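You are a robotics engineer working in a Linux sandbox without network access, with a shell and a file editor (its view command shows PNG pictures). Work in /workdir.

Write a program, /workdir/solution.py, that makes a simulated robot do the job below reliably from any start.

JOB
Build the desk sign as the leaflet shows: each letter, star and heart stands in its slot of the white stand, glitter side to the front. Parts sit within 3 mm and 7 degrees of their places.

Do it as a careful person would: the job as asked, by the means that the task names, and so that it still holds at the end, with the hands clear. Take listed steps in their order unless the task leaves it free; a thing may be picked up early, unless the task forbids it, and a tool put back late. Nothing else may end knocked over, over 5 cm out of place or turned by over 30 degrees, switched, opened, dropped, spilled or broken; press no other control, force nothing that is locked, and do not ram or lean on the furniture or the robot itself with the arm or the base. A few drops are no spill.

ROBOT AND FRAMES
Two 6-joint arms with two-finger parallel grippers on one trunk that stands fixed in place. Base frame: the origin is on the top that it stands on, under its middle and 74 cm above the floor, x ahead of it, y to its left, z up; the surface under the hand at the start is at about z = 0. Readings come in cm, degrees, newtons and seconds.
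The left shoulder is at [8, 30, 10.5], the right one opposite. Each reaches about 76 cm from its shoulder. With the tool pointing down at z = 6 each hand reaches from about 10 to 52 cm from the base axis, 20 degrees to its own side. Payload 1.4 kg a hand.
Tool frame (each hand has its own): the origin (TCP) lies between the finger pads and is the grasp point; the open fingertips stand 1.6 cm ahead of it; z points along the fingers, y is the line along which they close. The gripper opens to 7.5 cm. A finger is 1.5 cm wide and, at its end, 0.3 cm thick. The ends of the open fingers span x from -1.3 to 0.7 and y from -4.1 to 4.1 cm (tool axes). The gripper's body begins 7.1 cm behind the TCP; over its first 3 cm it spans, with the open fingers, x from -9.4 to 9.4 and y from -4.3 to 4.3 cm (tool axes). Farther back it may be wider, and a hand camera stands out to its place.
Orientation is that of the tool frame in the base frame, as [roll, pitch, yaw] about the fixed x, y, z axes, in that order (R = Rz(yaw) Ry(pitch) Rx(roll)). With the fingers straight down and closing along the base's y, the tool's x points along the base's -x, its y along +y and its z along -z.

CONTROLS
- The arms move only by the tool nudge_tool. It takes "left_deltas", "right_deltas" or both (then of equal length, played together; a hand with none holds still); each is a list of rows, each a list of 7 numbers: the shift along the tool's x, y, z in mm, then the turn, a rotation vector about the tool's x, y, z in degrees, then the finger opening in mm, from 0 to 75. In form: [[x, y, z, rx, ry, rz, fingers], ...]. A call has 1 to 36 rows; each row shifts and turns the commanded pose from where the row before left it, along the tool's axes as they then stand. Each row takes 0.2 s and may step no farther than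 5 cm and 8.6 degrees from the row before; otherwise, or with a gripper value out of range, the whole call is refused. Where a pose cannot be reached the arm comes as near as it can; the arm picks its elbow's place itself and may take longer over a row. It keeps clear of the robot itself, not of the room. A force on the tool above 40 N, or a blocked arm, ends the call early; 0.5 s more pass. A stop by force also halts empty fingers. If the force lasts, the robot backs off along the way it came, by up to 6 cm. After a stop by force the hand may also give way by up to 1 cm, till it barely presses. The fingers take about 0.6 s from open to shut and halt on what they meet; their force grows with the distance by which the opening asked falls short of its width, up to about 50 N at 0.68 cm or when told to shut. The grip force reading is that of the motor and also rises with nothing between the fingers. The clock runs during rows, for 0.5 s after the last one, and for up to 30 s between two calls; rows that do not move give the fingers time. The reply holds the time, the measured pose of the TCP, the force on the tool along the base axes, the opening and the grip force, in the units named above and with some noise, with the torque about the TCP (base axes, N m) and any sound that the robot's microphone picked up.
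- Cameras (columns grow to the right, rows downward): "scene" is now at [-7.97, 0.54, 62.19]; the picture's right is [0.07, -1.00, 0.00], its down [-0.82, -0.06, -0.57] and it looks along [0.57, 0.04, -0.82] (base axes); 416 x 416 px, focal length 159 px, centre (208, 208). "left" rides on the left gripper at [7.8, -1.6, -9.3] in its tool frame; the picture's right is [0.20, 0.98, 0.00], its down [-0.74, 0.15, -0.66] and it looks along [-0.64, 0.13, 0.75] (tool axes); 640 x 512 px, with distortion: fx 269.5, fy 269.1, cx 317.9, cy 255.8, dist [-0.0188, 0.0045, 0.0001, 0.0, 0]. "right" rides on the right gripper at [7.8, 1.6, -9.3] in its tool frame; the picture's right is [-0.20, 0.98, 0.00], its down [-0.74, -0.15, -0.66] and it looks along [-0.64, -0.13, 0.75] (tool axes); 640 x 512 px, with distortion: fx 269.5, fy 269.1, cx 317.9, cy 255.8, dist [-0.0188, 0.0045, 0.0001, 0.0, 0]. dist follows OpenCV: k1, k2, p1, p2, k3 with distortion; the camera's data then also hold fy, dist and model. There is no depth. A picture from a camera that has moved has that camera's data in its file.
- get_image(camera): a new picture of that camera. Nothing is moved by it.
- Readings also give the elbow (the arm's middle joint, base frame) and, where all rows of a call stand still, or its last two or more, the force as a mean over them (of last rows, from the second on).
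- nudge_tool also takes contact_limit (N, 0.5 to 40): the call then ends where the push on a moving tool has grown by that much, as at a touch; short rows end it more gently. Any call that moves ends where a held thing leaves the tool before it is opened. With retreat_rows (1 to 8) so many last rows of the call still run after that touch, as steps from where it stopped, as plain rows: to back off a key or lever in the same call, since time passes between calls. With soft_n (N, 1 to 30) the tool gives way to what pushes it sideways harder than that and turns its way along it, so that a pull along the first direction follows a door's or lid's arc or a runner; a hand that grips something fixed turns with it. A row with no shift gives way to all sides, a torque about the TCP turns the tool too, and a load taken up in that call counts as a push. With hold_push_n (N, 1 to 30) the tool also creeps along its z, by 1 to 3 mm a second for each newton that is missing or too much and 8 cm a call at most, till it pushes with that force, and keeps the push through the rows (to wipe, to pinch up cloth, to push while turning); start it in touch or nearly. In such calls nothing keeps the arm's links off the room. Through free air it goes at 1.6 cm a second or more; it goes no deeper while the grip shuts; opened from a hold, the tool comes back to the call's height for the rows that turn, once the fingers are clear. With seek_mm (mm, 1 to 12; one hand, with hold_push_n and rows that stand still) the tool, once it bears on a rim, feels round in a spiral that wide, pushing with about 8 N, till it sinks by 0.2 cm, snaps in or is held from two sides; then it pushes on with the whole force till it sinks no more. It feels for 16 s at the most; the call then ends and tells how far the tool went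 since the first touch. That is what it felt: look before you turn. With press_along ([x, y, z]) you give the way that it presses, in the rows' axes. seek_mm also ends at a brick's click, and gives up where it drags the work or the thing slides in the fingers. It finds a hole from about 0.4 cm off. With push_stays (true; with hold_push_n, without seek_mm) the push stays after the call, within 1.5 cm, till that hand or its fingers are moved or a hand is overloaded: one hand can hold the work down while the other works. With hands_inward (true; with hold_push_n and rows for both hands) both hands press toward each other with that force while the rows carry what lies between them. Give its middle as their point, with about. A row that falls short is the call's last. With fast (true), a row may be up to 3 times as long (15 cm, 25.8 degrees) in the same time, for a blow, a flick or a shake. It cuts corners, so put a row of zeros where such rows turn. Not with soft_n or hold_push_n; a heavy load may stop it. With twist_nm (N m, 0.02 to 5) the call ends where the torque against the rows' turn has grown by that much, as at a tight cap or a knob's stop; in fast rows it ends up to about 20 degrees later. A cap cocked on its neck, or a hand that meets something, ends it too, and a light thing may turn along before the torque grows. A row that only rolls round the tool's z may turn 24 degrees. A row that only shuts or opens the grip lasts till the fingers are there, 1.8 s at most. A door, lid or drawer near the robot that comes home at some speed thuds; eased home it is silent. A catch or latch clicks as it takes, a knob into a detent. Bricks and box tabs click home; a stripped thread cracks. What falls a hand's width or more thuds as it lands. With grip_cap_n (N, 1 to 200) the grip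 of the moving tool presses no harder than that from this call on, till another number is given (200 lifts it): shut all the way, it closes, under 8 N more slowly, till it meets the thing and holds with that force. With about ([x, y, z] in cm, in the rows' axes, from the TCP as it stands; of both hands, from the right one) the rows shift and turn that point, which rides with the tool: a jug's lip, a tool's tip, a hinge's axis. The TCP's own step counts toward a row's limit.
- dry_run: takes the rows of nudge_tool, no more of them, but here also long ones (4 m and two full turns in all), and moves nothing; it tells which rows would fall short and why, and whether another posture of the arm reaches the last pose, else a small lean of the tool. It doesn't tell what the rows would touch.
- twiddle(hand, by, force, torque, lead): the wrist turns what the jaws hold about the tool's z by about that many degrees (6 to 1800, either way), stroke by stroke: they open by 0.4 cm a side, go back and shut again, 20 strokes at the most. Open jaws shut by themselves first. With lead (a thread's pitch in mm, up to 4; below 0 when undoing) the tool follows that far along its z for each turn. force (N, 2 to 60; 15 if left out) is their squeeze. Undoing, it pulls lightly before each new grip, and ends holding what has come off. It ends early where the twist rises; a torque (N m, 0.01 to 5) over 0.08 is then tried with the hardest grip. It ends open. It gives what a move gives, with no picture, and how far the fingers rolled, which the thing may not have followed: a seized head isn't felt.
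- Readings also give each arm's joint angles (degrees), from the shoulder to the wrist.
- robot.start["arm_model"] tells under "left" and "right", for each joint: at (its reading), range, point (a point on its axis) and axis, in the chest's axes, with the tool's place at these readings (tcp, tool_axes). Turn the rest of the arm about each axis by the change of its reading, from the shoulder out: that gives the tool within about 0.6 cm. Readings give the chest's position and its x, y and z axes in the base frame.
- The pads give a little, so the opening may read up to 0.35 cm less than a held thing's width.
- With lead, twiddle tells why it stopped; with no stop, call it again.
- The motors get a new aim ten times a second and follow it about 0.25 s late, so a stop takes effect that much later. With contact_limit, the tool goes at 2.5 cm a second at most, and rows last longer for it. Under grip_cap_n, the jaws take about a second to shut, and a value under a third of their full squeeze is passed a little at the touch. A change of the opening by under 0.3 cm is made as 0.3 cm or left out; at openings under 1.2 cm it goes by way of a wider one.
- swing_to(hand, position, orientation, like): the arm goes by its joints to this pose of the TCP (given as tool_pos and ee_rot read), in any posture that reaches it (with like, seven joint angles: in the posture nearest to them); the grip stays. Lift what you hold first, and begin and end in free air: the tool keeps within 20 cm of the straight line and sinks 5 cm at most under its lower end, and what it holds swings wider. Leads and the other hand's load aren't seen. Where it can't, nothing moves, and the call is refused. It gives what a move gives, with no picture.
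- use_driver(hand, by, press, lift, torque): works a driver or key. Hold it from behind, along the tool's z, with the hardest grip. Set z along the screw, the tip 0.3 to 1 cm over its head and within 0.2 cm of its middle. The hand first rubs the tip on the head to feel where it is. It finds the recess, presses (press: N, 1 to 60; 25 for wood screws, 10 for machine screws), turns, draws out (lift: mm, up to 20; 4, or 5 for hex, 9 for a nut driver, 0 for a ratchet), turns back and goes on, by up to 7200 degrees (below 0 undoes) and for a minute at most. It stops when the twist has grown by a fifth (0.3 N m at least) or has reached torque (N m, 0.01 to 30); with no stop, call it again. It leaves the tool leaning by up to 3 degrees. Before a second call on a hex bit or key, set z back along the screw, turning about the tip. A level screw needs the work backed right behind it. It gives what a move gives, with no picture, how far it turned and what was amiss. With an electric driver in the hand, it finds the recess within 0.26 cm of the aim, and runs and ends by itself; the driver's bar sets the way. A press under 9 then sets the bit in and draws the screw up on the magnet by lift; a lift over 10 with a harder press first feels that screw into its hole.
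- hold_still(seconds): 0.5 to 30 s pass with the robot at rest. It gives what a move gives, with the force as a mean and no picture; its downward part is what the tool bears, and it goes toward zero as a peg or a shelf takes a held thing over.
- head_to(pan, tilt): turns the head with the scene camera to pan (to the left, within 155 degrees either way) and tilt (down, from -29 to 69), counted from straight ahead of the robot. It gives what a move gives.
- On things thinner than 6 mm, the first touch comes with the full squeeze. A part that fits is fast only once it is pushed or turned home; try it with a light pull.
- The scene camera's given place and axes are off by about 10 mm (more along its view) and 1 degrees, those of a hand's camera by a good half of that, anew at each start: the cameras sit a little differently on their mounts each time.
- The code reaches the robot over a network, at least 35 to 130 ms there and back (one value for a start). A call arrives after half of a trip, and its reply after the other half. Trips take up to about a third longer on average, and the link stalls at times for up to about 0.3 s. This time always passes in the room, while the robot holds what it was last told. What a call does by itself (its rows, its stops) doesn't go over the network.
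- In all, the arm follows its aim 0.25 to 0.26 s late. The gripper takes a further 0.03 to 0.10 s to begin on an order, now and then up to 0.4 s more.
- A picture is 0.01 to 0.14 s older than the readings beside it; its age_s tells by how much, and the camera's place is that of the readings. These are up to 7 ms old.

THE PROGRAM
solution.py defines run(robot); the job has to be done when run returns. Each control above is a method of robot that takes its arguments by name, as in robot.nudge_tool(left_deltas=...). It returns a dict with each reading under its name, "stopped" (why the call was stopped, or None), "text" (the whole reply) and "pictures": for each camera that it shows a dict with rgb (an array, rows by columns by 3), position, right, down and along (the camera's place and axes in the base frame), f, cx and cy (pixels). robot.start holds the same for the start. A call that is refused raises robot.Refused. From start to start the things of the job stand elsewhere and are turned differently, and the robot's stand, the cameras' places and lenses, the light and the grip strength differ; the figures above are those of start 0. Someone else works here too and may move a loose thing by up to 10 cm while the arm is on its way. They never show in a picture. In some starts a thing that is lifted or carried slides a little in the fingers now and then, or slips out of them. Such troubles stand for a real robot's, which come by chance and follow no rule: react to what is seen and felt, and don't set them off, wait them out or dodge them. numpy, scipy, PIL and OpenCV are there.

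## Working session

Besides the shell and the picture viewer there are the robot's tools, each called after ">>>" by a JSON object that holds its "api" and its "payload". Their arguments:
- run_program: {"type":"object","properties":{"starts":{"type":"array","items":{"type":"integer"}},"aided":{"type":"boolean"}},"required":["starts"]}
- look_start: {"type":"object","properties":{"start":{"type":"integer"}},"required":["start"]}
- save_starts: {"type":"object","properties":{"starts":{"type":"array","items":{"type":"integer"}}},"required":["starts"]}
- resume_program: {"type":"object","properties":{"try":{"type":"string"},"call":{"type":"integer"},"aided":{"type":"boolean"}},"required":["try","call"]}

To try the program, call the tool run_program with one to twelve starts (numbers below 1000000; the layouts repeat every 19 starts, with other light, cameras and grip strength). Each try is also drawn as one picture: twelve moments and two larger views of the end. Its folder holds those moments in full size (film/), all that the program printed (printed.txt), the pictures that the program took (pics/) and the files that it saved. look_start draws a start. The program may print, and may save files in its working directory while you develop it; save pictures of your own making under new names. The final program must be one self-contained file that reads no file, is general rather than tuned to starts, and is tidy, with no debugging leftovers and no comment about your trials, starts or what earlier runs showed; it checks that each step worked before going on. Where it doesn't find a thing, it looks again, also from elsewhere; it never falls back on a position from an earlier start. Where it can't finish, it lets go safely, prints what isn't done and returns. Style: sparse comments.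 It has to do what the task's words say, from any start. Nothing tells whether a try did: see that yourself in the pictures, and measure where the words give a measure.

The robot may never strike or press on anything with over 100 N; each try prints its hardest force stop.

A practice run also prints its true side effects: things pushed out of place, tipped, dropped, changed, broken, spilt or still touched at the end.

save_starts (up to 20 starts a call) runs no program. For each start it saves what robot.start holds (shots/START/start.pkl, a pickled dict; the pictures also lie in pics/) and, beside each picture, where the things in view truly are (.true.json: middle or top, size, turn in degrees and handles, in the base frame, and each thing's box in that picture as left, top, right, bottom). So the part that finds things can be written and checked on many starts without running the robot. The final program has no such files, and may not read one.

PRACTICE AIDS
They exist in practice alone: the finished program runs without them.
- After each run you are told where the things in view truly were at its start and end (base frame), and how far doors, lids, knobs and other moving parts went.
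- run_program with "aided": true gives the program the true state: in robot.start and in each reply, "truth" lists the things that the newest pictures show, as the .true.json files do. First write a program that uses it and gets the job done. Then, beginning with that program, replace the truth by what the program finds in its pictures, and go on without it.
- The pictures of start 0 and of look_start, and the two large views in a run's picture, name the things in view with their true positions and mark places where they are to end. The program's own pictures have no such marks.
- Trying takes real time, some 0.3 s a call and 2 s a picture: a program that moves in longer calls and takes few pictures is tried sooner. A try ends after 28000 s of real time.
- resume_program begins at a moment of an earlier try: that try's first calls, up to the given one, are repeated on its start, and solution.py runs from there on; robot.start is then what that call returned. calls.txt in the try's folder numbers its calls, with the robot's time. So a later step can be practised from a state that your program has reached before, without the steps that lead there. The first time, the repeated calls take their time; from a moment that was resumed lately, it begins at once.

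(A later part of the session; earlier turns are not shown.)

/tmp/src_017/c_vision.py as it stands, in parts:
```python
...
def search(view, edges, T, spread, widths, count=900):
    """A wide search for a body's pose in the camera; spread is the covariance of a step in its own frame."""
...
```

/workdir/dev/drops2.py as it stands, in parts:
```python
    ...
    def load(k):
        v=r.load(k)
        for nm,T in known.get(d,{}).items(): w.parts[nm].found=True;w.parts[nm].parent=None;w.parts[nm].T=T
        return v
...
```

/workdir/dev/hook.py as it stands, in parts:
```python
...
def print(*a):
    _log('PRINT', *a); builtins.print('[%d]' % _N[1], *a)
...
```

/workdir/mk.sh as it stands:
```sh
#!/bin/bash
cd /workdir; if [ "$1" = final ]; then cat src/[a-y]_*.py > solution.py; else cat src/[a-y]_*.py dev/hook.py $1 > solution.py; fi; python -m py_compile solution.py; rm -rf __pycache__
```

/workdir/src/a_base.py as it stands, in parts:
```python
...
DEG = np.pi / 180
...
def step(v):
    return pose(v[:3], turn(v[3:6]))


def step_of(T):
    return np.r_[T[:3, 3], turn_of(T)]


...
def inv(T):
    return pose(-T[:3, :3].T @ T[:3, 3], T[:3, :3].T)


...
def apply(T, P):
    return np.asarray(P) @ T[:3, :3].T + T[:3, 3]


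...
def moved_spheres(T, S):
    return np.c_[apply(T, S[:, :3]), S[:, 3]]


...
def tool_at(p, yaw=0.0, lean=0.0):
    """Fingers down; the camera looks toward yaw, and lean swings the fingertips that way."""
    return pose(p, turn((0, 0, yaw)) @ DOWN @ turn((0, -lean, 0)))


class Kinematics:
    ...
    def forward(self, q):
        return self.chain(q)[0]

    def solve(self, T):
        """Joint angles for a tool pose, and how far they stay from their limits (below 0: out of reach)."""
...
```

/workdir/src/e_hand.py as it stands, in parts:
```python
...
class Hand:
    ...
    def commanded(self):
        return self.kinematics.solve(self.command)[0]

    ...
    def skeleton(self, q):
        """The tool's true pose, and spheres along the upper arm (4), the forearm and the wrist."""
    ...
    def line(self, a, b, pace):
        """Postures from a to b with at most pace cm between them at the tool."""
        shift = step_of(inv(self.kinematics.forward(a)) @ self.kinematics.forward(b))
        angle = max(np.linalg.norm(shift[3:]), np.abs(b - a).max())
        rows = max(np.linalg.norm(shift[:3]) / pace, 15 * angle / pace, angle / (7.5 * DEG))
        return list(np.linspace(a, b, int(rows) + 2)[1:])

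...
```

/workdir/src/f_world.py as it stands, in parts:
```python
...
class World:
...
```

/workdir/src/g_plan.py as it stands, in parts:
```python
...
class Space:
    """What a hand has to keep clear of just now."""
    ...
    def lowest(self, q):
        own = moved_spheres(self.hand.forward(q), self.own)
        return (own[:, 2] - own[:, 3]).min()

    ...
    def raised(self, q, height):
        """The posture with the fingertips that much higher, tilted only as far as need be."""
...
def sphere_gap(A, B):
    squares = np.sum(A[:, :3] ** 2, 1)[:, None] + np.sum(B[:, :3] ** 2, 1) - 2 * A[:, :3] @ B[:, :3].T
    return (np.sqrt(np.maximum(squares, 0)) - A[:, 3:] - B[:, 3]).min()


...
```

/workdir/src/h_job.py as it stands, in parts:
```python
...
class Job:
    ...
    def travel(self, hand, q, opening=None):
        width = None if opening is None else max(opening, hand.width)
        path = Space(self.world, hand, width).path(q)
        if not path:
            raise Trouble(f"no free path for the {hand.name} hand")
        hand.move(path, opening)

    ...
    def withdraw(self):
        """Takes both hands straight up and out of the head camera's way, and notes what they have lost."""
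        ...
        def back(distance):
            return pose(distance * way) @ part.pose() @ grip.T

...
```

```bash
cd /workdir; cat dev/hook.py dev/ev.py dev/res.py dev/x5.py dev/x6.py dev/rv.py dev/mock.py; cp -r src /tmp/src_019
```

```text
# ================= development hooks
import pickle, time, traceback, builtins
np.set_printoptions(linewidth=200, suppress=True, precision=2)
_N = [0, 0]
def yaw_of(T): return np.arctan2(T[1, 0], T[0, 0])
_T0 = time.time()
_C = collections.Counter()
_LOG = []
def _log(*a):
    _LOG.append('[%d] ' % _N[1] + ' '.join(map(str, a)))
    open('log.txt', 'a').write(_LOG[-1] + '\n')
def print(*a):
    _log('PRINT', *a); builtins.print('[%d]' % _N[1], *a)
def _wrap(cls, name, before=None, after=None):
    f = getattr(cls, name)
    def g(self, *a, **k):
        if before: before(self, *a, **k)
        r = f(self, *a, **k)
        if after: after(self, r, *a, **k)
        return r
    setattr(cls, name, g)
def _sd(v): return np.r_[v[:3] * 10, v[3:] / DEG]
def _state(w):
    return dict(model=w.model.save(), parents=[None if l.parent is None else w.model.links.index(l.parent) for l in w.model.links],
                found=[t.found for t in w.things], unseen=[s.unseen for s in w.spots], astray=[t.astray for t in w.things],
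                parts={n: (None if p.spot is None else w.spots.index(p.spot), p.flipped) for n, p in w.parts.items()},
                hands=[(h.joints.read.copy(), h.width, h.opening, h.part and h.part.name, h.command.copy()) for h in w.hands])
def _truth(w, view):
    things = getattr(view, 'truth', None)
    if not things: return ''
    things = things['things'] if isinstance(things, dict) else things
    for o in things:
        _TR[o['name'] + (str(o['centre'][1] > 0) if 'holder' in o['name'] else '')] = o
    txt = ''
    st = _TR.get('sign stand')
    for h in w.hands:
        if h.part and st:
            key = {'red star': 'star', 'blue star': 'star', 'heart': 'heart'}.get(h.part.name, h.part.name.lower() + ' letter')
            S = planar(*st['centre'][:2], .8, st['yaw'] * DEG) @ inv(w.stand.pose())
            c = apply(S @ h.part.pose(), h.part.boxes[0][0])
            cand = [o for o in things if o['name'].endswith(' ' + key)]
            if cand:
                o = min(cand, key=lambda o: np.linalg.norm(o['centre'] - c))
                txt += ' true %s tilt %s/%.0f' % ((S @ h.part.pose())[:3, :3].T @ (o['centre'] - c) * 10, o['tilt'], np.arccos(min(1, (S @ h.part.pose())[2, 2])) / DEG)
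    return txt
_TR = {}
def _before_take(w, view): w._pre = _state(w)
def _after_take(w, r, view):
    if not hasattr(view, 'number'): return
    pickle.dump(dict(pre=w._pre, post=_state(w), pic=view.raw, eye=view.eye and view.eye.name, truth=view.truth), open('v%03d.pkl' % view.number, 'wb'))
    txt = ' '.join('%s%s:%d/%.2f' % ('!' if missing(s) else '', t.name[:3], s.due, s.share) for t, s in view.supports.items() if s.due > 4 and (missing(s) or not isinstance(t, Part) or t.parent in [h.tool for h in w.hands]))
    for h in w.hands:
        for p in w.parts.values():
            if p.parent is h.tool and p.found:
                txt += ' | grip d %s sd %s' % (_sd(step_of(inv(w._pre['model'][0][w.model.links.index(p)]) @ p.T))[[0, 1, 2, 4]], _sd(p.sigma())[[0, 2, 4]])
    _log('  v%03d' % view.number, view.eye.name if view.eye else 'scene', txt, _truth(w, view))
def _after_pic(w, view, eye):
    view.number = _N[0]; _N[0] += 1; view.raw = w.robot.last_picture; view.truth = w.robot.last_truth
    pickle.dump(dict(pre=_state(w), post=_state(w), pic=view.raw, eye=view.eye and view.eye.name, truth=view.truth), open('v%03d.pkl' % view.number, 'wb'))
_wrap(World, 'take_in', _before_take, _after_take)
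_wrap(World, 'picture', None, _after_pic)
def _spot(w, s): return s and w.spots.index(s)
_wrap(Job, 'pick', lambda j, p, h, side, lean: (_C.update(['pick']), _log('PICK', p.name, h.name, side, lean, 'from', _spot(j.world, p.spot), 't=%d' % (time.time() - _T0))))
_wrap(Job, 'place', lambda j, h, s, f: (setattr(j.world, '_spot', (s, f)), _log('PLACE', h.part.name, _spot(j.world, s), f)), lambda j, r, h, s, f: (setattr(j.world, '_spot', None), s.part and _log('  seated', _sd(step_of(inv(s.seat(f)) @ s.part.T)))))
_wrap(Job, 'settle', None, lambda j, r, h, *a: (_C.update(['land'] if h.part else []), _log('  settled')))
_wrap(Job, 'inspect', lambda j, h: (_C.update(['inspect']), _log('INSPECT', h.unsure)))
_wrap(Job, 'survey', lambda j: (_C.update(['survey']), _log('SURVEY', [t.astray for t in j.world.carriers])))
_wrap(Job, 'identify', None, lambda j, r: _log('identified', [(p.name, _spot(j.world, p.spot), p.flipped) for p in j.world.parts.values()]))
def _after_play(h, stopped, path, *a, **k):
    w = _W[0]; r = h.reply; txt = ''
    if h.part and getattr(w, '_spot', None):
        e = _sd(step_of(inv(w._spot[0].pose(w._spot[1])) @ h.part.pose()))
        if e[2] < 24: _log('    foot', e, 'cmd-read', (h.command[:3, 3] - read_pose(r, h.name)[:3, 3]) * 10, 'F', r[h.name + '_wrist_force'], 'w', h.width)
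    off = np.abs(h.joints.read - h.commanded()).max() / DEG
    if stopped or off > 2.5 or 'short' in r['text'] or 'ound' in r['text']: _log('    !!', stopped, (h.joints.read - h.commanded()) / DEG, [l for l in r['text'].split('\n') if not l.startswith(('left', 'right', 'chest', 'head', 'clock'))])
_wrap(Hand, 'play', None, _after_play)
_W = []
_wrap(World, '__init__', lambda w, robot: _W.append(w))
class _Robot:
    def __init__(s, r): s._r = r; s.start = r.start; s.Refused = r.Refused
    def __getattr__(s, n):
        def f(**k):
            r = getattr(s._r, n)(**k); _N[1] += 1
            if n == 'get_image': s.last_picture = dict(r['pictures'][k['camera']]); s.last_truth = r.get('truth')
            if r.get('stopped') or 'ound' in r.get('text', ''): _log('    reply', n, r['stopped'], [l for l in r['text'].split('\n') if not l.startswith(('left', 'right', 'chest', 'head'))])
            return r
        return f
_run = run
def run(robot):
    pickle.dump({k: v for k, v in robot.start.items()}, open('start.pkl', 'wb'))
    try: _run(_Robot(robot))
    except Exception: print(traceback.format_exc()[-700:])
    print('real', round(time.time() - _T0), 'cpu', round(time.process_time()), dict(_C))
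_wrap(World, 'find', None, lambda w, r, view, thing, least: _log('  find', thing.name, r, thing.hint[:2, 3], round(yaw_of(thing.hint) / DEG)))

def _g(g): return 'at %s way %s w %.1f' % (apply(g.T, PAD), g.T[:3, :3] @ INWARD, g.width)
_wrap(Job, 'gather', lambda j, p, h, g, o: (_C.update(['gather']), _log('GATHER', p.name, h.name, _g(g), o, 't=%d' % (time.time() - _T0))))
_wrap(Job, 'hand_over', lambda j, h: (_C.update(['pass']), _log('PASS', h.part.name, h.name, 't=%d' % (time.time() - _T0))))
_wrap(Job, 'close_in', lambda j, h, p, g, *a: p.spot or _log('  close in', h.name, _g(g), p.centre()), lambda j, r, h, p, g, *a: _log('  closed', h.width, _sd(step_of(inv(p.pose() @ g.T) @ h.tool.pose()))))
_wrap(Job, 'recover', lambda j, p: (_C.update(['recover']), _log('RECOVER', p.name, p.centre())))
_wrap(Job, 'examine', lambda j, p, at: _log('  examine', at), lambda j, r, p, at: _log('  examined', r, r and (p.centre(), p.pose()[2, :3], _spot(j.world, p.spot))))
_wrap(Job, 'confirm', lambda j, p: (_C.update(['confirm']), _log('CONFIRM', p.name)))
_wrap(Job, 'set_down', lambda j, h: _log('SET DOWN'))
_wrap(Job, 'audit', lambda j: _log('AUDIT'), lambda j, r: _log('audited', *[str(_sd(step_of(inv(p.spot.T) @ p.T))[2:5].round(1)) for p in j.world.parts.values() if p.spot]))
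_wrap(World, 'refit', lambda w, v, p, c: setattr(w, '_T', p.T), lambda w, r, v, p, c: _log('  refit', r, _sd(step_of(inv(w._T) @ p.T))))
_wrap(Job, 'deliver', lambda j, h: setattr(j.world, '_spot', None))
import sys,glob,re
d=glob.glob('/workdir/runs/*'+sys.argv[1])[0];a,b=int(sys.argv[2]),int(sys.argv[3]);keep=sys.argv[4] if len(sys.argv)>4 else '';seen=set();out=[]
for l in open(d+'/log.txt'):
    m=re.match(r'\[(\d+)\] +(.*)',l)
    if not m: continue
    n,t=int(m[1]),m[2]
    if t.startswith('TRUE'):
        if t in seen: continue
        seen.add(t)
    if not a<=n<=b or t.startswith(('settled','SURVEY','identified','find')) or (t.startswith('foot') and 'f' not in keep) or (re.match(r'v\d',t) and 'v' not in keep): continue
    t=re.sub(r'boa:\S+ ?|hol:\S+ ?|array|cmd-read.*F|PRINT |Looking again: |\| grip.*?sd \[.*?\]| t=\d+','',t);t=re.sub(r'-?\d+\.\d\d',lambda m:m[0] if abs(float(m[0]))<1.01 else '%.1f'%float(m[0]),t)
    out.append('%d %s'%(n,re.sub(r'\s+',' ',re.sub(r'[(),]',' ',t)).replace('[ ','[').replace(' ]',']')[:120]))
print('\n'.join(out))

def _restore(robot, run, n):
    import glob
    d = '/workdir/runs/' + run
    robot.start = pickle.load(open(d + '/start.pkl', 'rb'))
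    pickle.dump(robot.start, open('start.pkl', 'wb'))
    job = Job(robot); w = job.world
    st = pickle.load(open(d + '/v%03d.pkl' % n, 'rb'))['post']
    w.model.restore(st['model'])
    for l, p in zip(w.model.links, st['parents']): l.parent = None if p is None else w.model.links[p]
    for t, f in zip(w.things, st['found']): t.found = f
    for sp, u in zip(w.spots, st['unseen']): sp.unseen = u; sp.part = None
    for nme, (k, f) in st['parts'].items():
        p = w.parts[nme]; p.spot = None if k is None else w.spots[k]; p.flipped = f
        if p.spot: p.spot.part = p
    for h, (read, width, op, part, cmd) in zip(w.hands, st['hands']):
        h.joints.read = read; h.width = width; h.opening = op; h.part = w.parts[part] if part else None; h.command = cmd
    return job
def run(robot):
    try: _experiment(_Robot(robot))
    except Exception: print(traceback.format_exc())
    _log('real time', round(time.time() - _T0))

_ARM = {}
_RNG = []
def _after_pick(j, r, p, h, *a):
    if not _RNG: _RNG.append(np.random.default_rng(int(abs(h.robot.start['left_tool_pos'][0]) * 100 + abs(h.robot.start['right_tool_pos'][1]) * 1000)))
    if p not in _ARM and _RNG[0].uniform() < _P: _ARM['hand'] = h.name
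    _ARM[p] = 1
_P = .4
_wrap(Job, 'pick', None, _after_pick)
def _nudge(s, **k):
    rows = k.get(_ARM.get('hand', '') + '_deltas')
    if rows and len(rows) >= 8:
        i = int(_RNG[0].uniform(.2, 1) * (len(rows) - 5)); _ARM.pop('hand')
        for r in rows[i:i + 4]: r[6] = 17.0
        _log('FORCED DROP')
    return _Robot.__getattr__(s, 'nudge_tool')(**k)
_Robot.nudge_tool = _nudge
def _loose_truth(w, view):
    things = getattr(view, 'truth', None)
    if not things: return
    things = things['things'] if isinstance(things, dict) else things
    for p in w.parts.values():
        if p.spot is None and p.parent is None and np.any(p.T[:3, 3]):
            key = {'red star': 'star', 'blue star': 'star', 'heart': 'heart'}.get(p.name, p.name.lower() + ' letter')
            cand = [o for o in things if o['name'].endswith(' ' + key) and (o['tilt'] > 4 or key != 'star')]
            txt = cand and str([cand[0][k] for k in ('centre', 'tilt', 'yaw', 'foot_top_z')])
            if cand and txt != _ARM.get('txt'): _ARM['txt'] = txt; _log('  TRUE', p.name, txt)
_wrap(World, 'see', None, lambda w, v, *a: _loose_truth(w, v))
def _experiment(robot):
    job = _restore(robot, '018_start116', 51); w = job.world; hand = w.hands[1]; part = w.parts['T']
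    def say(r): builtins.print([l[:330] for l in r['text'].split('\n') if not re.match(r'(left|right)_|chest|head|clock|truth', l)], r.get('stopped'))
    import re
    way = -hand.tool.pose()[:3, :3] @ INWARD
    say(robot.dry_run(right_deltas=[[*map(float, 15 * INWARD), 0, 0, 0, 46]] * 5))
    for k in range(3):
        hand.shift(-2 * way, .6); say(hand.reply)
        builtins.print(hand.command[:3, 3] - read_pose(hand.reply, 'right')[:3, 3], hand.reply['right_wrist_force'], (hand.joints.read - hand.commanded()) / DEG, Space(w, hand, None, [part]).gap(hand.joints.read))
    hand.shift(6 * way, .6); say(hand.reply)
    builtins.print(hand.command[:3, 3] - read_pose(hand.reply, 'right')[:3, 3], (hand.joints.read - hand.commanded()) / DEG)
    hand.take_stock(); say(hand.reply); hand.shift(2 * way, .6)
    builtins.print(hand.command[:3, 3] - read_pose(hand.reply, 'right')[:3, 3], (hand.joints.read - hand.commanded()) / DEG)
from lib import *
class Replay:
    def __init__(s,run):
        s.dir=glob.glob(f'/workdir/runs/{int(run):03d}_*')[0] if str(run).isdigit() else run
        class R: pass
        s.robot=R();s.robot.start=pickle.load(open(s.dir+'/start.pkl','rb'));s.w=World(s.robot)
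    def load(s,n,which='post'):
        d=pickle.load(open(s.dir+'/v%03d.pkl'%n,'rb'));st=d[which];w=s.w
        w.model.restore(st['model'])
        for l,p in zip(w.model.links,st['parents']): l.parent=None if p is None else w.model.links[p]
        for t,f in zip(w.things,st['found']): t.found=f
        for sp,u in zip(w.spots,st['unseen']): sp.unseen=u;sp.part=None
        for nme,(k,f) in st['parts'].items():
            p=w.parts[nme];p.spot=None if k is None else w.spots[k];p.flipped=f
            if p.spot: p.spot.part=p
        for h,(read,width,op,part,cmd) in zip(w.hands,st['hands']):
            h.joints.read=read;h.width=width;h.opening=op;h.part=w.parts[part] if part else None;h.command=cmd
        v=View(d['pic']);v.eye=next((h for h in w.hands if h.name==d['eye']),None);v.camera=v.eye.camera if v.eye else w.head_camera;v.T=v.camera.pose();v.pic=d['pic']
        return v
    def show(s,v,centre=None,half=80,sc=4,gamma=.6,dots=True,label=''):
        w=s.w;E=w.edges(v);back=inv(v.T)
        im=(255*(v.rgb/255)**gamma).astype(np.uint8);x0=y0=0
        if centre is not None:
            c=v.pixels(apply(back,centre));x0,y0=np.clip(c-half,0,np.array(v.size)-2*half).astype(int);im=im[y0:y0+2*half,x0:x0+2*half]
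        im=cv2.resize(im,None,fx=sc,fy=sc,interpolation=cv2.INTER_CUBIC)
        M=w.model.match(v,v.camera,E,2)
        for t,(P,D,c) in E.items() if dots else ():
            U=v.pixels(apply(back@t.pose(),P));u,n,clear=M[t];hit=(np.abs(np.sum((u-U)*n,1))<1.2)&(clear>.1)
            for u,h in zip(U,hit): cv2.circle(im,tuple(np.round(((u-(x0,y0)+.5)*sc-.5)*16).astype(int)),18,(0,255,0) if h else (255,0,255),-1,cv2.LINE_AA,4)
        im=(im[::-1,::-1,::-1] if v.eye else im[...,::-1]).copy()
        cv2.putText(im,label,(4,14),0,.5,(0,255,255),1);return im
if __name__=='__main__':
    r=Replay(sys.argv[1]);name=sys.argv[2];ims=[]
    for n in map(int,sys.argv[3:]):
        v=r.load(n)
        if name=='-': ims.append(r.show(v,None,sc=1,label=str(n)))
        else: ims.append(r.show(v,apply(r.w.parts[name].pose(),(0,0,2)),half=70,sc=3,label=str(n)))
    sheet(ims,2 if name=='-' else 3)
import sys,os,json,copy
from lib import *
class Mock:
    class Refused(Exception): pass
    def __init__(s,st,seed=0):
        s.start=pickle.load(open(f'/workdir/shots/{st}/start.pkl','rb'));tr=json.load(open(f'/workdir/shots/{st}/pics/000_scene.true.json'))['things']
        s.rng=np.random.default_rng(seed);P=lambda o:planar(*o['centre'][:2],.8,o['yaw']*DEG);s.calls=0;s.events=[];s.worst=9
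        bd=[P(o) for o in tr if o['name']=='work board'][0]
        s.T={'board':bd,'stand':[P(o) for o in tr if o['name']=='sign stand'][0],'h0':bd@pose((-29.5,-5.5,0)),'h1':bd@pose((29.5,-5.5,0))}
        s.solid={'board':make_board(),'stand':make_stand(),'h0':make_holder(),'h1':make_holder(),**{n:make_part(n,{"red star":RED,"heart":RED,"blue star":BLUE}.get(n,GOLD)) for n in SIGN}}
        s.spots=[('stand',pose((x,y,z-1.2))) for x,y,z in STAND_SLOTS]+[(h,pose((x,y,z-1.2))) for h in('h0','h1') for x,y,z in HOLDER_SLOTS]
        s.on={};s.hold={h:None for h in HANDS};s.mid={};s.pts={n:fill_part(n,.2) for n in SIGN};s.fates=[];s.fate=s.last=None
        for n,(h,T) in zip(['E','blue star','U','A','T','S','V','heart','red star','O'],s.spots[10:]): s.on[n]=h;s.T[n]=T@ABOUT_FACE if n in'TUS' else T
        s.k={h:Kinematics(s.start,h) for h in HANDS};s.cmd={h:read_pose(s.start,h) for h in HANDS};s.q={h:s.k[h].solve(s.cmd[h])[0] for h in HANDS}
        s.M={h:inv(s.cmd[h])@View(s.start['pictures'][h]).read for h in HANDS};s.w={h:7.5 for h in HANDS}
        s.off={h:s.rng.normal(size=6)*Joints.STEADY*.7 for h in HANDS};s.g={h:Gripper(h) for h in HANDS}
        for c in('left','right','scene'): s.start['pictures'][c]=s.get_image(c)['pictures'][c]
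    def pose(s,n):
        if n in HANDS: return s.k[n].forward(s.q[n]+s.off[n])
        return s.pose(s.on[n])@s.T[n] if s.on.get(n) else s.T[n]
    def attach(s,n,to,T=None):
        T=s.pose(n) if T is None else T;s.on[n]=to;s.T[n]=inv(s.pose(to))@T if to else T
    def get_image(s,camera):
        p=dict(s.start['pictures'][camera]);p.pop('dist',None);h,w=p['rgb'].shape[:2]
        if camera in HANDS:
            R=s.k[camera].forward(s.q[camera])@s.M[camera];C=s.pose(camera)@s.M[camera];p.update(position=R[:3,3],right=R[:3,0],down=R[:3,1],along=R[:3,2],fy=p['f'],dist=[0,0,0,0,0])
        else: C=View(p).read
        v=View(dict(p,rgb=np.zeros((h*2,w*2,3)),f=p['f']*2,fy=p['f']*2,cx=p['cx']*2,cy=p['cy']*2))
        im=COLOURS[v.draw([(b,inv(C)@s.pose(n)) for n,b in s.solid.items()])[0]]
        for a in HANDS: block(v,[apply(inv(C)@s.pose(a),P) for P in s.g[a].pieces(s.w[a])],0)
        im[v.blocked>0]=35;p['rgb']=np.clip(cv2.resize(im,(w,h),interpolation=cv2.INTER_AREA)+s.rng.normal(size=(h,w,3))*2,0,255).astype(np.uint8)
        return {'pictures':{camera:p},'stopped':None,'text':''}
    def held(s,h): return s.hold[h]
    def fingers(s,h):
        S=s.g[h].spheres(round(s.w[h],1));return apply(s.pose(h),S[S[:,3]==0,:3])
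    def collide(s,h):
        P=s.fingers(h)
        if s.hold[h]: P=np.vstack([P,apply(s.pose(s.hold[h]),s.pts[s.hold[h]][::40])[apply(s.pose(s.hold[h]),s.pts[s.hold[h]][::40])[:,2]>99]])
        d=[('table',P[:,2].min())]
        for n,c,hf in(('board',(0,0,-.4),(41,17,.4)),('stand',(0,2.45,3.1),(16,2.45,3.1)),('stand',(0,-2.45,1.1),(16,2.45,1.1)),('h0',(0,0,.85),(9.5,6.5,.85)),('h1',(0,0,.85),(9.5,6.5,.85))):
            d.append((n,(np.abs(apply(inv(s.T[n]),P)-c)-hf).max(1).min()))
        o=HANDS[1-HANDS.index(h)];d.append(('hand',sphere_gap(moved_spheres(s.pose(h),s.g[h].spheres(round(s.w[h],1))),moved_spheres(s.pose(o),s.g[o].spheres(round(s.w[o],1))))-.5))
        for n in SIGN:
            if n!=s.hold[h] and np.linalg.norm(s.pose(n)[:3,3]-s.pose(h)[:3,3])<15: d.append((n,np.sqrt(((P[:,None]-apply(s.pose(n),s.pts[n][::3]))**2).sum(2).min())-.22))
        n,v=min(d,key=lambda x:x[1])
        if v<-.1 and s.last!=(s.calls,n): s.last=(s.calls,n);print('   MOCK touch',s.calls,h,n,round(v,2))
    def nudge_tool(s,left_deltas=None,right_deltas=None,**k):
        s.calls+=1;stopped=None
        for h,rows in zip(HANDS,(left_deltas,right_deltas)):
            if rows is None: continue
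            if not 1<=len(rows)<=36 or any(np.linalg.norm(r[:3])>50 or np.linalg.norm(r[3:6])>8.6 or not 0<=r[6]<=75 for r in rows): raise s.Refused('rows')
            for r in rows:
                s.cmd[h]=s.cmd[h]@step(np.array(r[:6])*Hand.ROW);q,sp=s.k[h].solve(s.cmd[h])
                if sp<-1*DEG: print('   MOCK unreachable',s.calls,(q/DEG).round())
                f=Hand.FRICTION*(1+.25*s.rng.normal(size=6));s.q[h]=np.clip(s.q[h],q-f,q+f);n=s.hold[h];w=r[6]/10;o=HANDS[1-HANDS.index(h)]
                if n and w>s.w[h]+.2:
                    s.hold[h]=None
                    if s.hold[o]==n: s.attach(n,o);s.centre(n,o)
                    else: s.drop(n)
                    n=None
                if not n and w<s.w[h]:
                    for m in SIGN:
                        T=inv(s.pose(h))@s.pose(m);P=apply(T,s.pts[m]);P=P[(P[:,2]<1.6)&(P[:,2]>-4)&(P[:,0]<.8)&(P[:,0]>-.5-.85*(1.6-P[:,2]))&(np.abs(P[:,1])<s.w[h]/2)]
                        if len(P)>5 and np.ptp(P[:,1])+.1>w:
                            s.hold[h]=n=m;s.w[h]=1.1 if abs(T[1,1])>.95 else np.ptp(P[:,1])+.15;s.mid[h]=(P[:,1].min()+P[:,1].max())/2
                            if s.hold[o]!=m: s.attach(m,h);s.centre(m,h)
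                            s.fate=s.fates.pop(0) if s.fates else None;s.travel=s.rng.uniform(3,40);break
                if not n: s.w[h]=w
                s.collide(h)
                if n and s.fate and s.hold[o]!=n:
                    s.travel-=np.linalg.norm(r[:3])/10
                    if s.travel<0:
                        fate,s.fate=s.fate,None
                        if fate=='slip':
                            g=inv(s.pose(h));s.T[n]=pose(g[:3,:3]@(0,0,-s.rng.uniform(.3,1))*(1,0,1))@step((0,0,0,0,s.rng.normal()*.1,0))@s.T[n];print('   MOCK slip',n,s.calls)
                        else:
                            s.hold[h]=None;s.w[h]=0;s.fall(n,fate);stopped='the held thing left the tool';s.cmd[h]=s.k[h].forward(s.q[h]);break
        r={'stopped':stopped,'text':''}
        for h in HANDS:
            T=s.k[h].forward(s.q[h]);r.update({h+'_tool_pos':T[:3,3].round(2),h+'_ee_rot':Rotation.from_matrix(T[:3,:3]).as_euler('xyz',degrees=True).round(1),h+'_width':s.w[h],h+'_wrist_force':[0,0,0],h+'_joint angles':[0]*7})
        return r
    def swing_to(s,hand,**k): return s.nudge_tool()
    def centre(s,m,h):
        T=s.T[m]
        if abs(T[1,1])>.95: T[:3,:3]=turn(np.cross(T[:3,1],(0,np.sign(T[1,1]),0)))@T[:3,:3];T[1,3]=0
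        else: T[1,3]-=s.mid[h]
    def fall(s,n,how):
        from scipy.spatial import ConvexHull
        at=s.pose(n)[:3,3];rng=s.rng;P=s.pts[n]
        while True:
            if how=='flat': R=turn((rng.choice([-1,1])*np.pi/2,0,0))
            else:
                H=ConvexHull(P[:,[0,2]]);L=np.linalg.norm(np.diff(H.points[H.simplices],axis=1)[:,0],axis=1)**3;e=H.equations[rng.choice(len(L),p=L/L.sum())];R=turn((0,-np.arctan2(-e[0],-e[1]),0))
            T=pose(at+np.r_[rng.normal(size=2)*9,0],turn((0,0,rng.uniform(0,7)))@R);Q=apply(T,P)
            out=lambda m,hf:(np.abs(apply(inv(s.T[m]),Q)[:,:2])-hf).max(1)
            b=out('board',(41,17))
            if b.min()*b.max()<0 or min(out('stand',(16,4.9)).min(),out('h0',(9.5,6.5)).min(),out('h1',(9.5,6.5)).min())<.1 or not 8<T[0,3]<50: continue
            T[2,3]+=(.8 if b.max()<0 else 0)+.11-Q[:,2].min();s.attach(n,None,T);print('   MOCK drop',n,how,s.calls,apply(T,P.mean(0)),T[2,:3]);return
    def drop(s,n):
        for h,T in s.spots:
            for F in(np.eye(4),ABOUT_FACE):
                e=step_of(inv(s.pose(h)@T@F)@s.pose(n))
                if np.abs(e[:2]).max()<.3 and e[2]<1 and np.abs(e[3:]).max()<.15: s.on[n]=h;s.T[n]=T@F;print('   MOCK',n,'seated',e[:3]*10);return
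        print('   MOCK',n,'released off slot');s.attach(n,None)
    def report(s):
        print('MOCK result',[n for i,n in enumerate(SIGN) if not(s.on[n]=='stand' and np.allclose(s.T[n],s.spots[i][1]))] or 'all done',s.calls)
if __name__=='__main__':
    os.makedirs('/tmp/mock'+sys.argv[1]+'',exist_ok=True);os.chdir('/tmp/mock'+sys.argv[1]+'');os.system('rm -f /tmp/mock'+sys.argv[1]+'/*');G={}
    exec(compile(open('/workdir/solution.py').read(),'/workdir/solution.py','exec'),G)
    m=Mock(int(sys.argv[1]),int(sys.argv[1]));m.fates=[None if f=='-' else f for f in sys.argv[2:]];G['run'](m);m.report()
```

```bash
cd /workdir/runs; grep -h '!!' 01[4-8]*/log.txt | cut -c1-260 | head -30; grep -c '!!' 01[4-8]*/log.txt | tr '\n' ' '; cat 019*/printed.txt | cut -c1-700
```

```text
[217]     !! None [ 0.2  -1.61 -2.38  2.85  0.66 -0.16] []
[218]     !! None [ 0.31 -2.06 -2.63  3.29  0.87  0.06] []
[219]     !! None [ 0.5  -2.34 -2.74  3.52  1.13  0.3 ] []
[220]     !! None [ 0.44 -3.83 -4.67  7.11  0.96 -0.01] []
[221]     !! None [ 0.4  -3.27 -2.74  3.78  0.9  -0.05] []
[223]     !! None [ 0.18 -3.01 -3.22  4.3   0.83  0.  ] []
[224]     !! None [ 0.3  -3.17 -3.63  4.94  1.12  0.04] []
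[225]     !! None [ 0.32 -3.59 -3.75  5.25  1.28 -0.09] []
[226]     !! None [ 0.43 -3.48 -4.04  5.91  1.47  0.22] []
[227]     !! None [ 0.4  -5.22 -5.2   8.57  1.32 -0.16] []
[228]     !! None [ 0.37 -3.76 -3.03  4.6   1.32 -0.27] []
[240]     !! None [ 0.23 -2.77 -2.77  3.91  1.77 -0.22] []
[241]     !! None [-0.16 -2.78 -2.31  3.48  1.77 -0.41] []
[242]     !! None [ 0.1  -2.3  -2.11  3.26  2.15 -0.03] []
[243]     !! None [-0.04 -1.83 -1.61  2.55  2.27 -0.09] []
[244]     !! None [-0.14 -2.37 -2.57  3.92  2.21 -0.13] []
[245]     !! None [-0.03 -3.74 -3.95  6.28  2.25 -0.14] []
[246]     !! None [-0.03 -4.75 -4.62  8.12  2.39 -0.38] []
[247]     !! None [-0.08 -2.61 -1.46  2.5   2.19 -0.24] []
[268]     !! None [ 0.16 -1.2  -2.35  2.54  0.83  0.54] []
[269]     !! None [-0.02 -1.62 -2.61  2.76  0.67  0.75] []
[270]     !! None [ 0.18 -2.2  -2.46  2.53  0.93  1.06] []
[271]     !! None [-0.06 -4.   -4.16  5.65  0.24  0.95] []
[272]     !! None [-0.02 -3.19 -2.18  2.48  0.24  0.76] []
[274]     !! None [ 0.14 -2.53 -3.09  2.82  0.33  1.13] []
[275]     !! None [ 0.1  -2.9  -3.29  2.93  0.01  0.7 ] []
[276]     !! None [ 0.11 -2.88 -3.74  3.06 -0.16  0.71] []
[277]     !! None [ 0.06 -3.17 -4.04  3.1  -0.52  0.55] []
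[278]     !! None [ 0.   -5.1  -5.5   6.13 -0.97  0.95] []
[279]     !! None [-0.04 -3.97 -3.4   2.55 -0.99  0.68] []
014_start0/log.txt:0 014_start11/log.txt:0 014_start8/log.txt:0 014_start9/log.txt:0 015_start100/log.txt:42 015_start101/log.txt:0 015_start102/log.txt:1 015_start103/log.txt:12 015_start104/log.txt:6 015_start105/log.txt:1 015_start106/log.txt:2 015_start107/log.txt:6 015_start108/log.txt:0 015_start109/log.txt:0 016_start103/log.txt:0 017_start110/log.txt:0 017_start111/log.txt:0 017_start112/log.txt:0 017_start113/log.txt:0 018_start114/log.txt:2 018_start115/log.txt:14 018_start116/log.txt:31 018_start117/log.txt:0 ['right hand would fall short: row 4, 5 (row 4: the arm would meet the other arm; short by 1.0 cm and 0.0 degrees; no clear posture reaches the last pose from here; it does with the tool turned by [12.0, -6.0, -7.0] degrees about the base axes)'] None
["right joints allow a turn about the tool's z of: [30.0, -50.0]"] None
[ 0.14  0.15 -0.68] [0.0, 0.9, 2.0] [ 0.26 -1.04  0.43 -0.01  0.52  0.18] 1.1709435843874179
["right joints allow a turn about the tool's z of: [10.0, -50.0]"] None
[ 0.17  0.16 -0.9 ] [-1.2, -0.1, 0.3] [ 0.31 -1.27  0.39  0.08  0.57  0.2 ] 1.2051100206271048
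['right hand out of reach, approached as far as the arm can: row 3 (row 3: the arm would meet the other arm; short by 0.4 cm and 0.0 degrees)', "right joints allow a turn about the tool's z of: [0.0, -50.0]"] None
[ 0.15  0.42 -1.78] [-0.8, -1.5, 0.5] [ 0.22 -1.77 -0.7   1.67  0.58  0.21] 1.3068909232053674
["right joints allow a turn about the tool's z of: [20.0, -50.0]"] None
[ 0.    0.26 -0.45] [ 0.08 -0.05 -1.1   1.32  0.45  0.02]
[] None
[ 0.03 -0.01 -0.37] [ 0.02 -0.89  0.99 -0.8  -0.06 -0.09]
```

```bash
cd /workdir; cat > dev/x6.py <<'EOF'
def _experiment(robot):
    job = Job(robot); w = job.world; job.withdraw(); rng = np.random.default_rng(1); out = []
    hand = w.hands[1]; k = hand.kinematics
    job.travel(hand, hand.solve(tool_at((28, -5, 22), 0, 20 * DEG))[0])
    sp = Space(w, hand, 3.0)
    while len(out) < 500:
        T = tool_at(rng.uniform((0, -52, 1.5), (26, 42, 12)), rng.uniform(-np.pi, np.pi), rng.uniform(-30, 70) * DEG) @ step((0, 0, 0, rng.normal() * .4, 0, 0))
        q, spare = hand.solve(T)
        if spare < 4 * DEG or sp.lowest(q) < 0.1: continue
        Tt, arm = hand.skeleton(q); own = moved_spheres(Tt, sp.own); S = np.vstack([own, arm])
        d = np.abs(S[:, :3] @ sp.back[1:3, :3, :3].transpose(0, 2, 1) + sp.back[1:3, None, :3, 3]) - sp.halves[1:3, None]
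        trunk = ((np.linalg.norm(np.maximum(d, 0), axis=2) + np.minimum(d.max(2), 0)) - S[:, 3]).min()
        g = [trunk, sphere_gap(S, sp.others), sphere_gap(own, sp.feet[:1]), sphere_gap(own, sp.feet[1:]), sphere_gap(own, arm[:3])]
        if not 0.2 < min(g) < 6: continue
        up = sp.raised(q, 8); path = list(np.linspace(hand.commanded(), up, 7)[1:]) + list(np.linspace(up, q, 4)[1:])
        rows, c = [], hand.command
        for p in path:
            n = k.forward(p); rows.append([*map(float, step_of(inv(c) @ n) / Hand.ROW), 30.0]); c = n
        try: txt = robot.dry_run(right_deltas=rows)['text']
        except robot.Refused as e: txt = 'REF ' + str(e)
        out.append((q, g, txt))
    pickle.dump(out, open('dry.pkl', 'wb'))
EOF
./mk.sh "dev/res.py dev/x6.py"
```

```text
(no output)
```

>>> {"api": "run_program", "payload": {"starts": [0]}}

```text
start 0: the program ran to its end; ended at 51 s after 505 calls; force stops 0; side effects: none; picture: runs/020_start0/film.png
truly, at the start (base frame, cm): sign stand middle [32.0, 4.2, 3.9], turned -90.0 degrees; standing star middle [29.0, -21.7, 4.1], turned -90.0 degrees; standing v letter middle [38.0, -25.3, 4.0], turned -90.0 degrees; standing o letter middle [29.0, -28.9, 4.2], turned -90.0 degrees; standing t letter middle [29.0, 30.1, 4.0], turned 90.0 degrees; standing e letter middle [38.0, 40.5, 4.0], turned -90.0 degrees; standing star middle [38.0, 33.7, 4.1], turned -90.0 degrees; standing u letter middle [38.0, 26.9, 4.1], turned 90.0 degrees; standing s letter middle [38.0, -18.5, 4.1], turned 90.0 degrees; standing a letter middle [29.0, 37.3, 4.1], turned -90.0 degrees; standing heart middle [38.0, -32.1, 3.9], turned -90.0 degrees; letter holder middle [33.5, 33.7, 1.7],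 turned -90.0 degrees; letter holder middle [33.5, -25.3, 1.7], turned -90.0 degrees; work board middle [39.0, 4.2, 0.4], turned -90.0 degrees; sign leaflet middle [67.8, 0.7, 13.3], turned -90.0 degrees
truly, at the end (base frame, cm): sign stand middle [32.0, 4.2, 3.9], turned -90.0 degrees; standing star middle [29.0, -21.7, 4.1], turned -90.0 degrees; standing v letter middle [38.0, -25.3, 4.0], turned -90.0 degrees; standing o letter middle [29.0, -28.9, 4.2], turned -90.0 degrees; standing t letter middle [29.0, 30.1, 4.0], turned 90.0 degrees; standing e letter middle [38.0, 40.5, 4.0], turned -90.0 degrees; standing star middle [38.0, 33.7, 4.1], turned -90.0 degrees; standing u letter middle [38.0, 26.9, 4.1], turned 90.0 degrees; standing s letter middle [38.0, -18.5, 4.1], turned 90.0 degrees; standing a letter middle [29.0, 37.3, 4.1], turned -90.0 degrees; standing heart middle [38.0, -32.1, 3.9], turned -90.0 degrees; work board middle [39.0, 4.2, 0.4], turned -90.0 degrees; letter holder middle [33.5, -25.3, 1.7], turned -90.0 degrees; letter holder middle [33.5, 33.7, 1.7], turned -90.0 degrees; sign leaflet middle [67.8, 0.7, 13.3], turned -90.0 degrees
```

```bash
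cd /workdir/dev; cat > an3.py <<'EOF'
from lib import *
import re,collections
D=pickle.load(open('/workdir/runs/020_start0/dry.pkl','rb'))
C=collections.defaultdict(list)
for q,g,t in D:
    m=re.search(r'row ([\d, ]+) \(row \d+: ([^;]*); short by ([\d.]+)',t)
    why=m[2] if m else ('ok' if 'short' not in t and 'REF' not in t else t[:60])
    last=m and '9' in m[1]
    C[why,last].append(g)
for k,v in C.items():
    v=np.array(v);print(k,len(v))
    for j,n in enumerate(['trunk','others','otherfoot','ownfoot','ownarm']):
        s=v[v.argmin(1)==j]
        if len(s): print('    ',n,len(s),np.percentile(s[:,j],[0,25,50,75,90,100]).round(1))
EOF
python an3.py
```

```text
('ok', None) 423
     trunk 189 [0.3 1.6 3.  4.8 5.6 6. ]
     others 5 [0.9 1.6 4.9 5.6 5.7 5.7]
     otherfoot 2 [3.5 3.6 3.6 3.6 3.6 3.6]
     ownfoot 195 [0.3 2.5 3.7 5.  5.6 6. ]
     ownarm 32 [0.4 2.1 3.9 4.7 5.3 5.6]
('the arm would meet the other arm', False) 3
     trunk 1 [1.9 1.9 1.9 1.9 1.9 1.9]
     otherfoot 2 [4.6 4.9 5.3 5.6 5.8 5.9]
("the arm would meet the robot's body", True) 56
     trunk 7 [0.5 1.2 2.  2.3 2.9 3.7]
     otherfoot 1 [2.1 2.1 2.1 2.1 2.1 2.1]
     ownfoot 48 [0.2 0.8 1.2 2.1 3.5 5.1]
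("the arm would meet the robot's body", False) 2
     ownfoot 2 [0.9 1.2 1.5 1.8 2.  2.1]
('the arm would meet the other arm', True) 16
     trunk 5 [0.3 1.1 1.4 1.7 1.9 2.1]
     others 4 [0.5 2.  2.7 3.4 4.2 4.7]
     otherfoot 7 [0.2 0.4 0.6 0.9 2.5 4.7]
```

```bash
cd /workdir/dev; cat > an3.py <<'EOF'
from lib import *
import re,collections
D=pickle.load(open('/workdir/runs/020_start0/dry.pkl','rb'))
class R: pass
R.start=pickle.load(open('/workdir/runs/020_start0/start.pkl','rb'));w=World(R);h=w.hands[1]
im=np.full((720,1500,3),255,np.uint8)
X=[]
for q,g,t in D:
    m=re.search(r'row ([\d, ]+) \(row \d+: ([^;]*); short by ([\d.]+)',t)
    c=(0,160,0) if not m else (0,0,255) if 'body' in m[2] else (255,0,0)
    if m and '9' not in m[1]: continue
    T=h.forward(q);a,b=T[:3,3],apply(T,(-4,0,-12))
    f=lambda p:(int(750-p[1]*13),int(520-p[0]*13))
    cv2.line(im,f(a),f(b),c,1,cv2.LINE_AA);cv2.circle(im,f(a),3,c,-1)
    X.append((q,0 if not m else 1 if 'body' in m[2] else 2))
for p in((8,30),(8,-30),(0,0)): cv2.circle(im,f(p),int(6.5*13),(0,0,0),2)
cv2.imwrite('/workdir/z.png',im);pickle.dump(X,open('/tmp/X.pkl','wb'))
print(h.kinematics.base)
EOF
python an3.py
```

```text
Traceback (most recent call last):
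  File "/workdir/dev/an3.py", line 5, in <module>
    R.start=pickle.load(open('/workdir/runs/020_start0/start.pkl','rb'));w=World(R);h=w.hands[1]
                        ~~~~^^^^^^^^^^^^^^^^^^^^^^^^^^^^^^^^^^^^^^^^^^^
FileNotFoundError: [Errno 2] No such file or directory: '/workdir/runs/020_start0/start.pkl'
```

View /workdir/z.png

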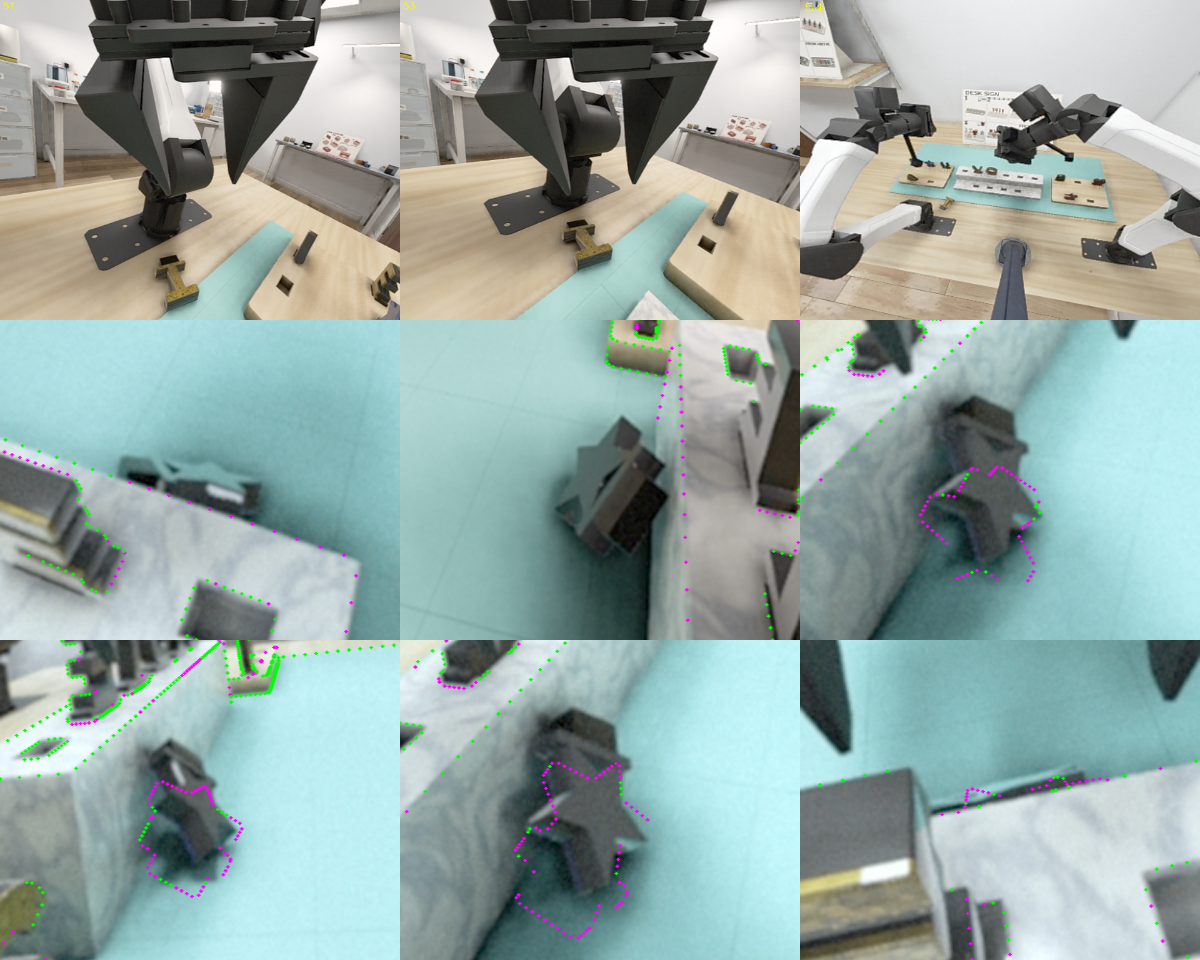

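```bash
cd /workdir/dev; sed -i "s#/workdir/runs/020_start0/start.pkl#/workdir/shots/0/start.pkl#" an3.py; python an3.py
```

```text
[  6.01 -30.    10.52]
```

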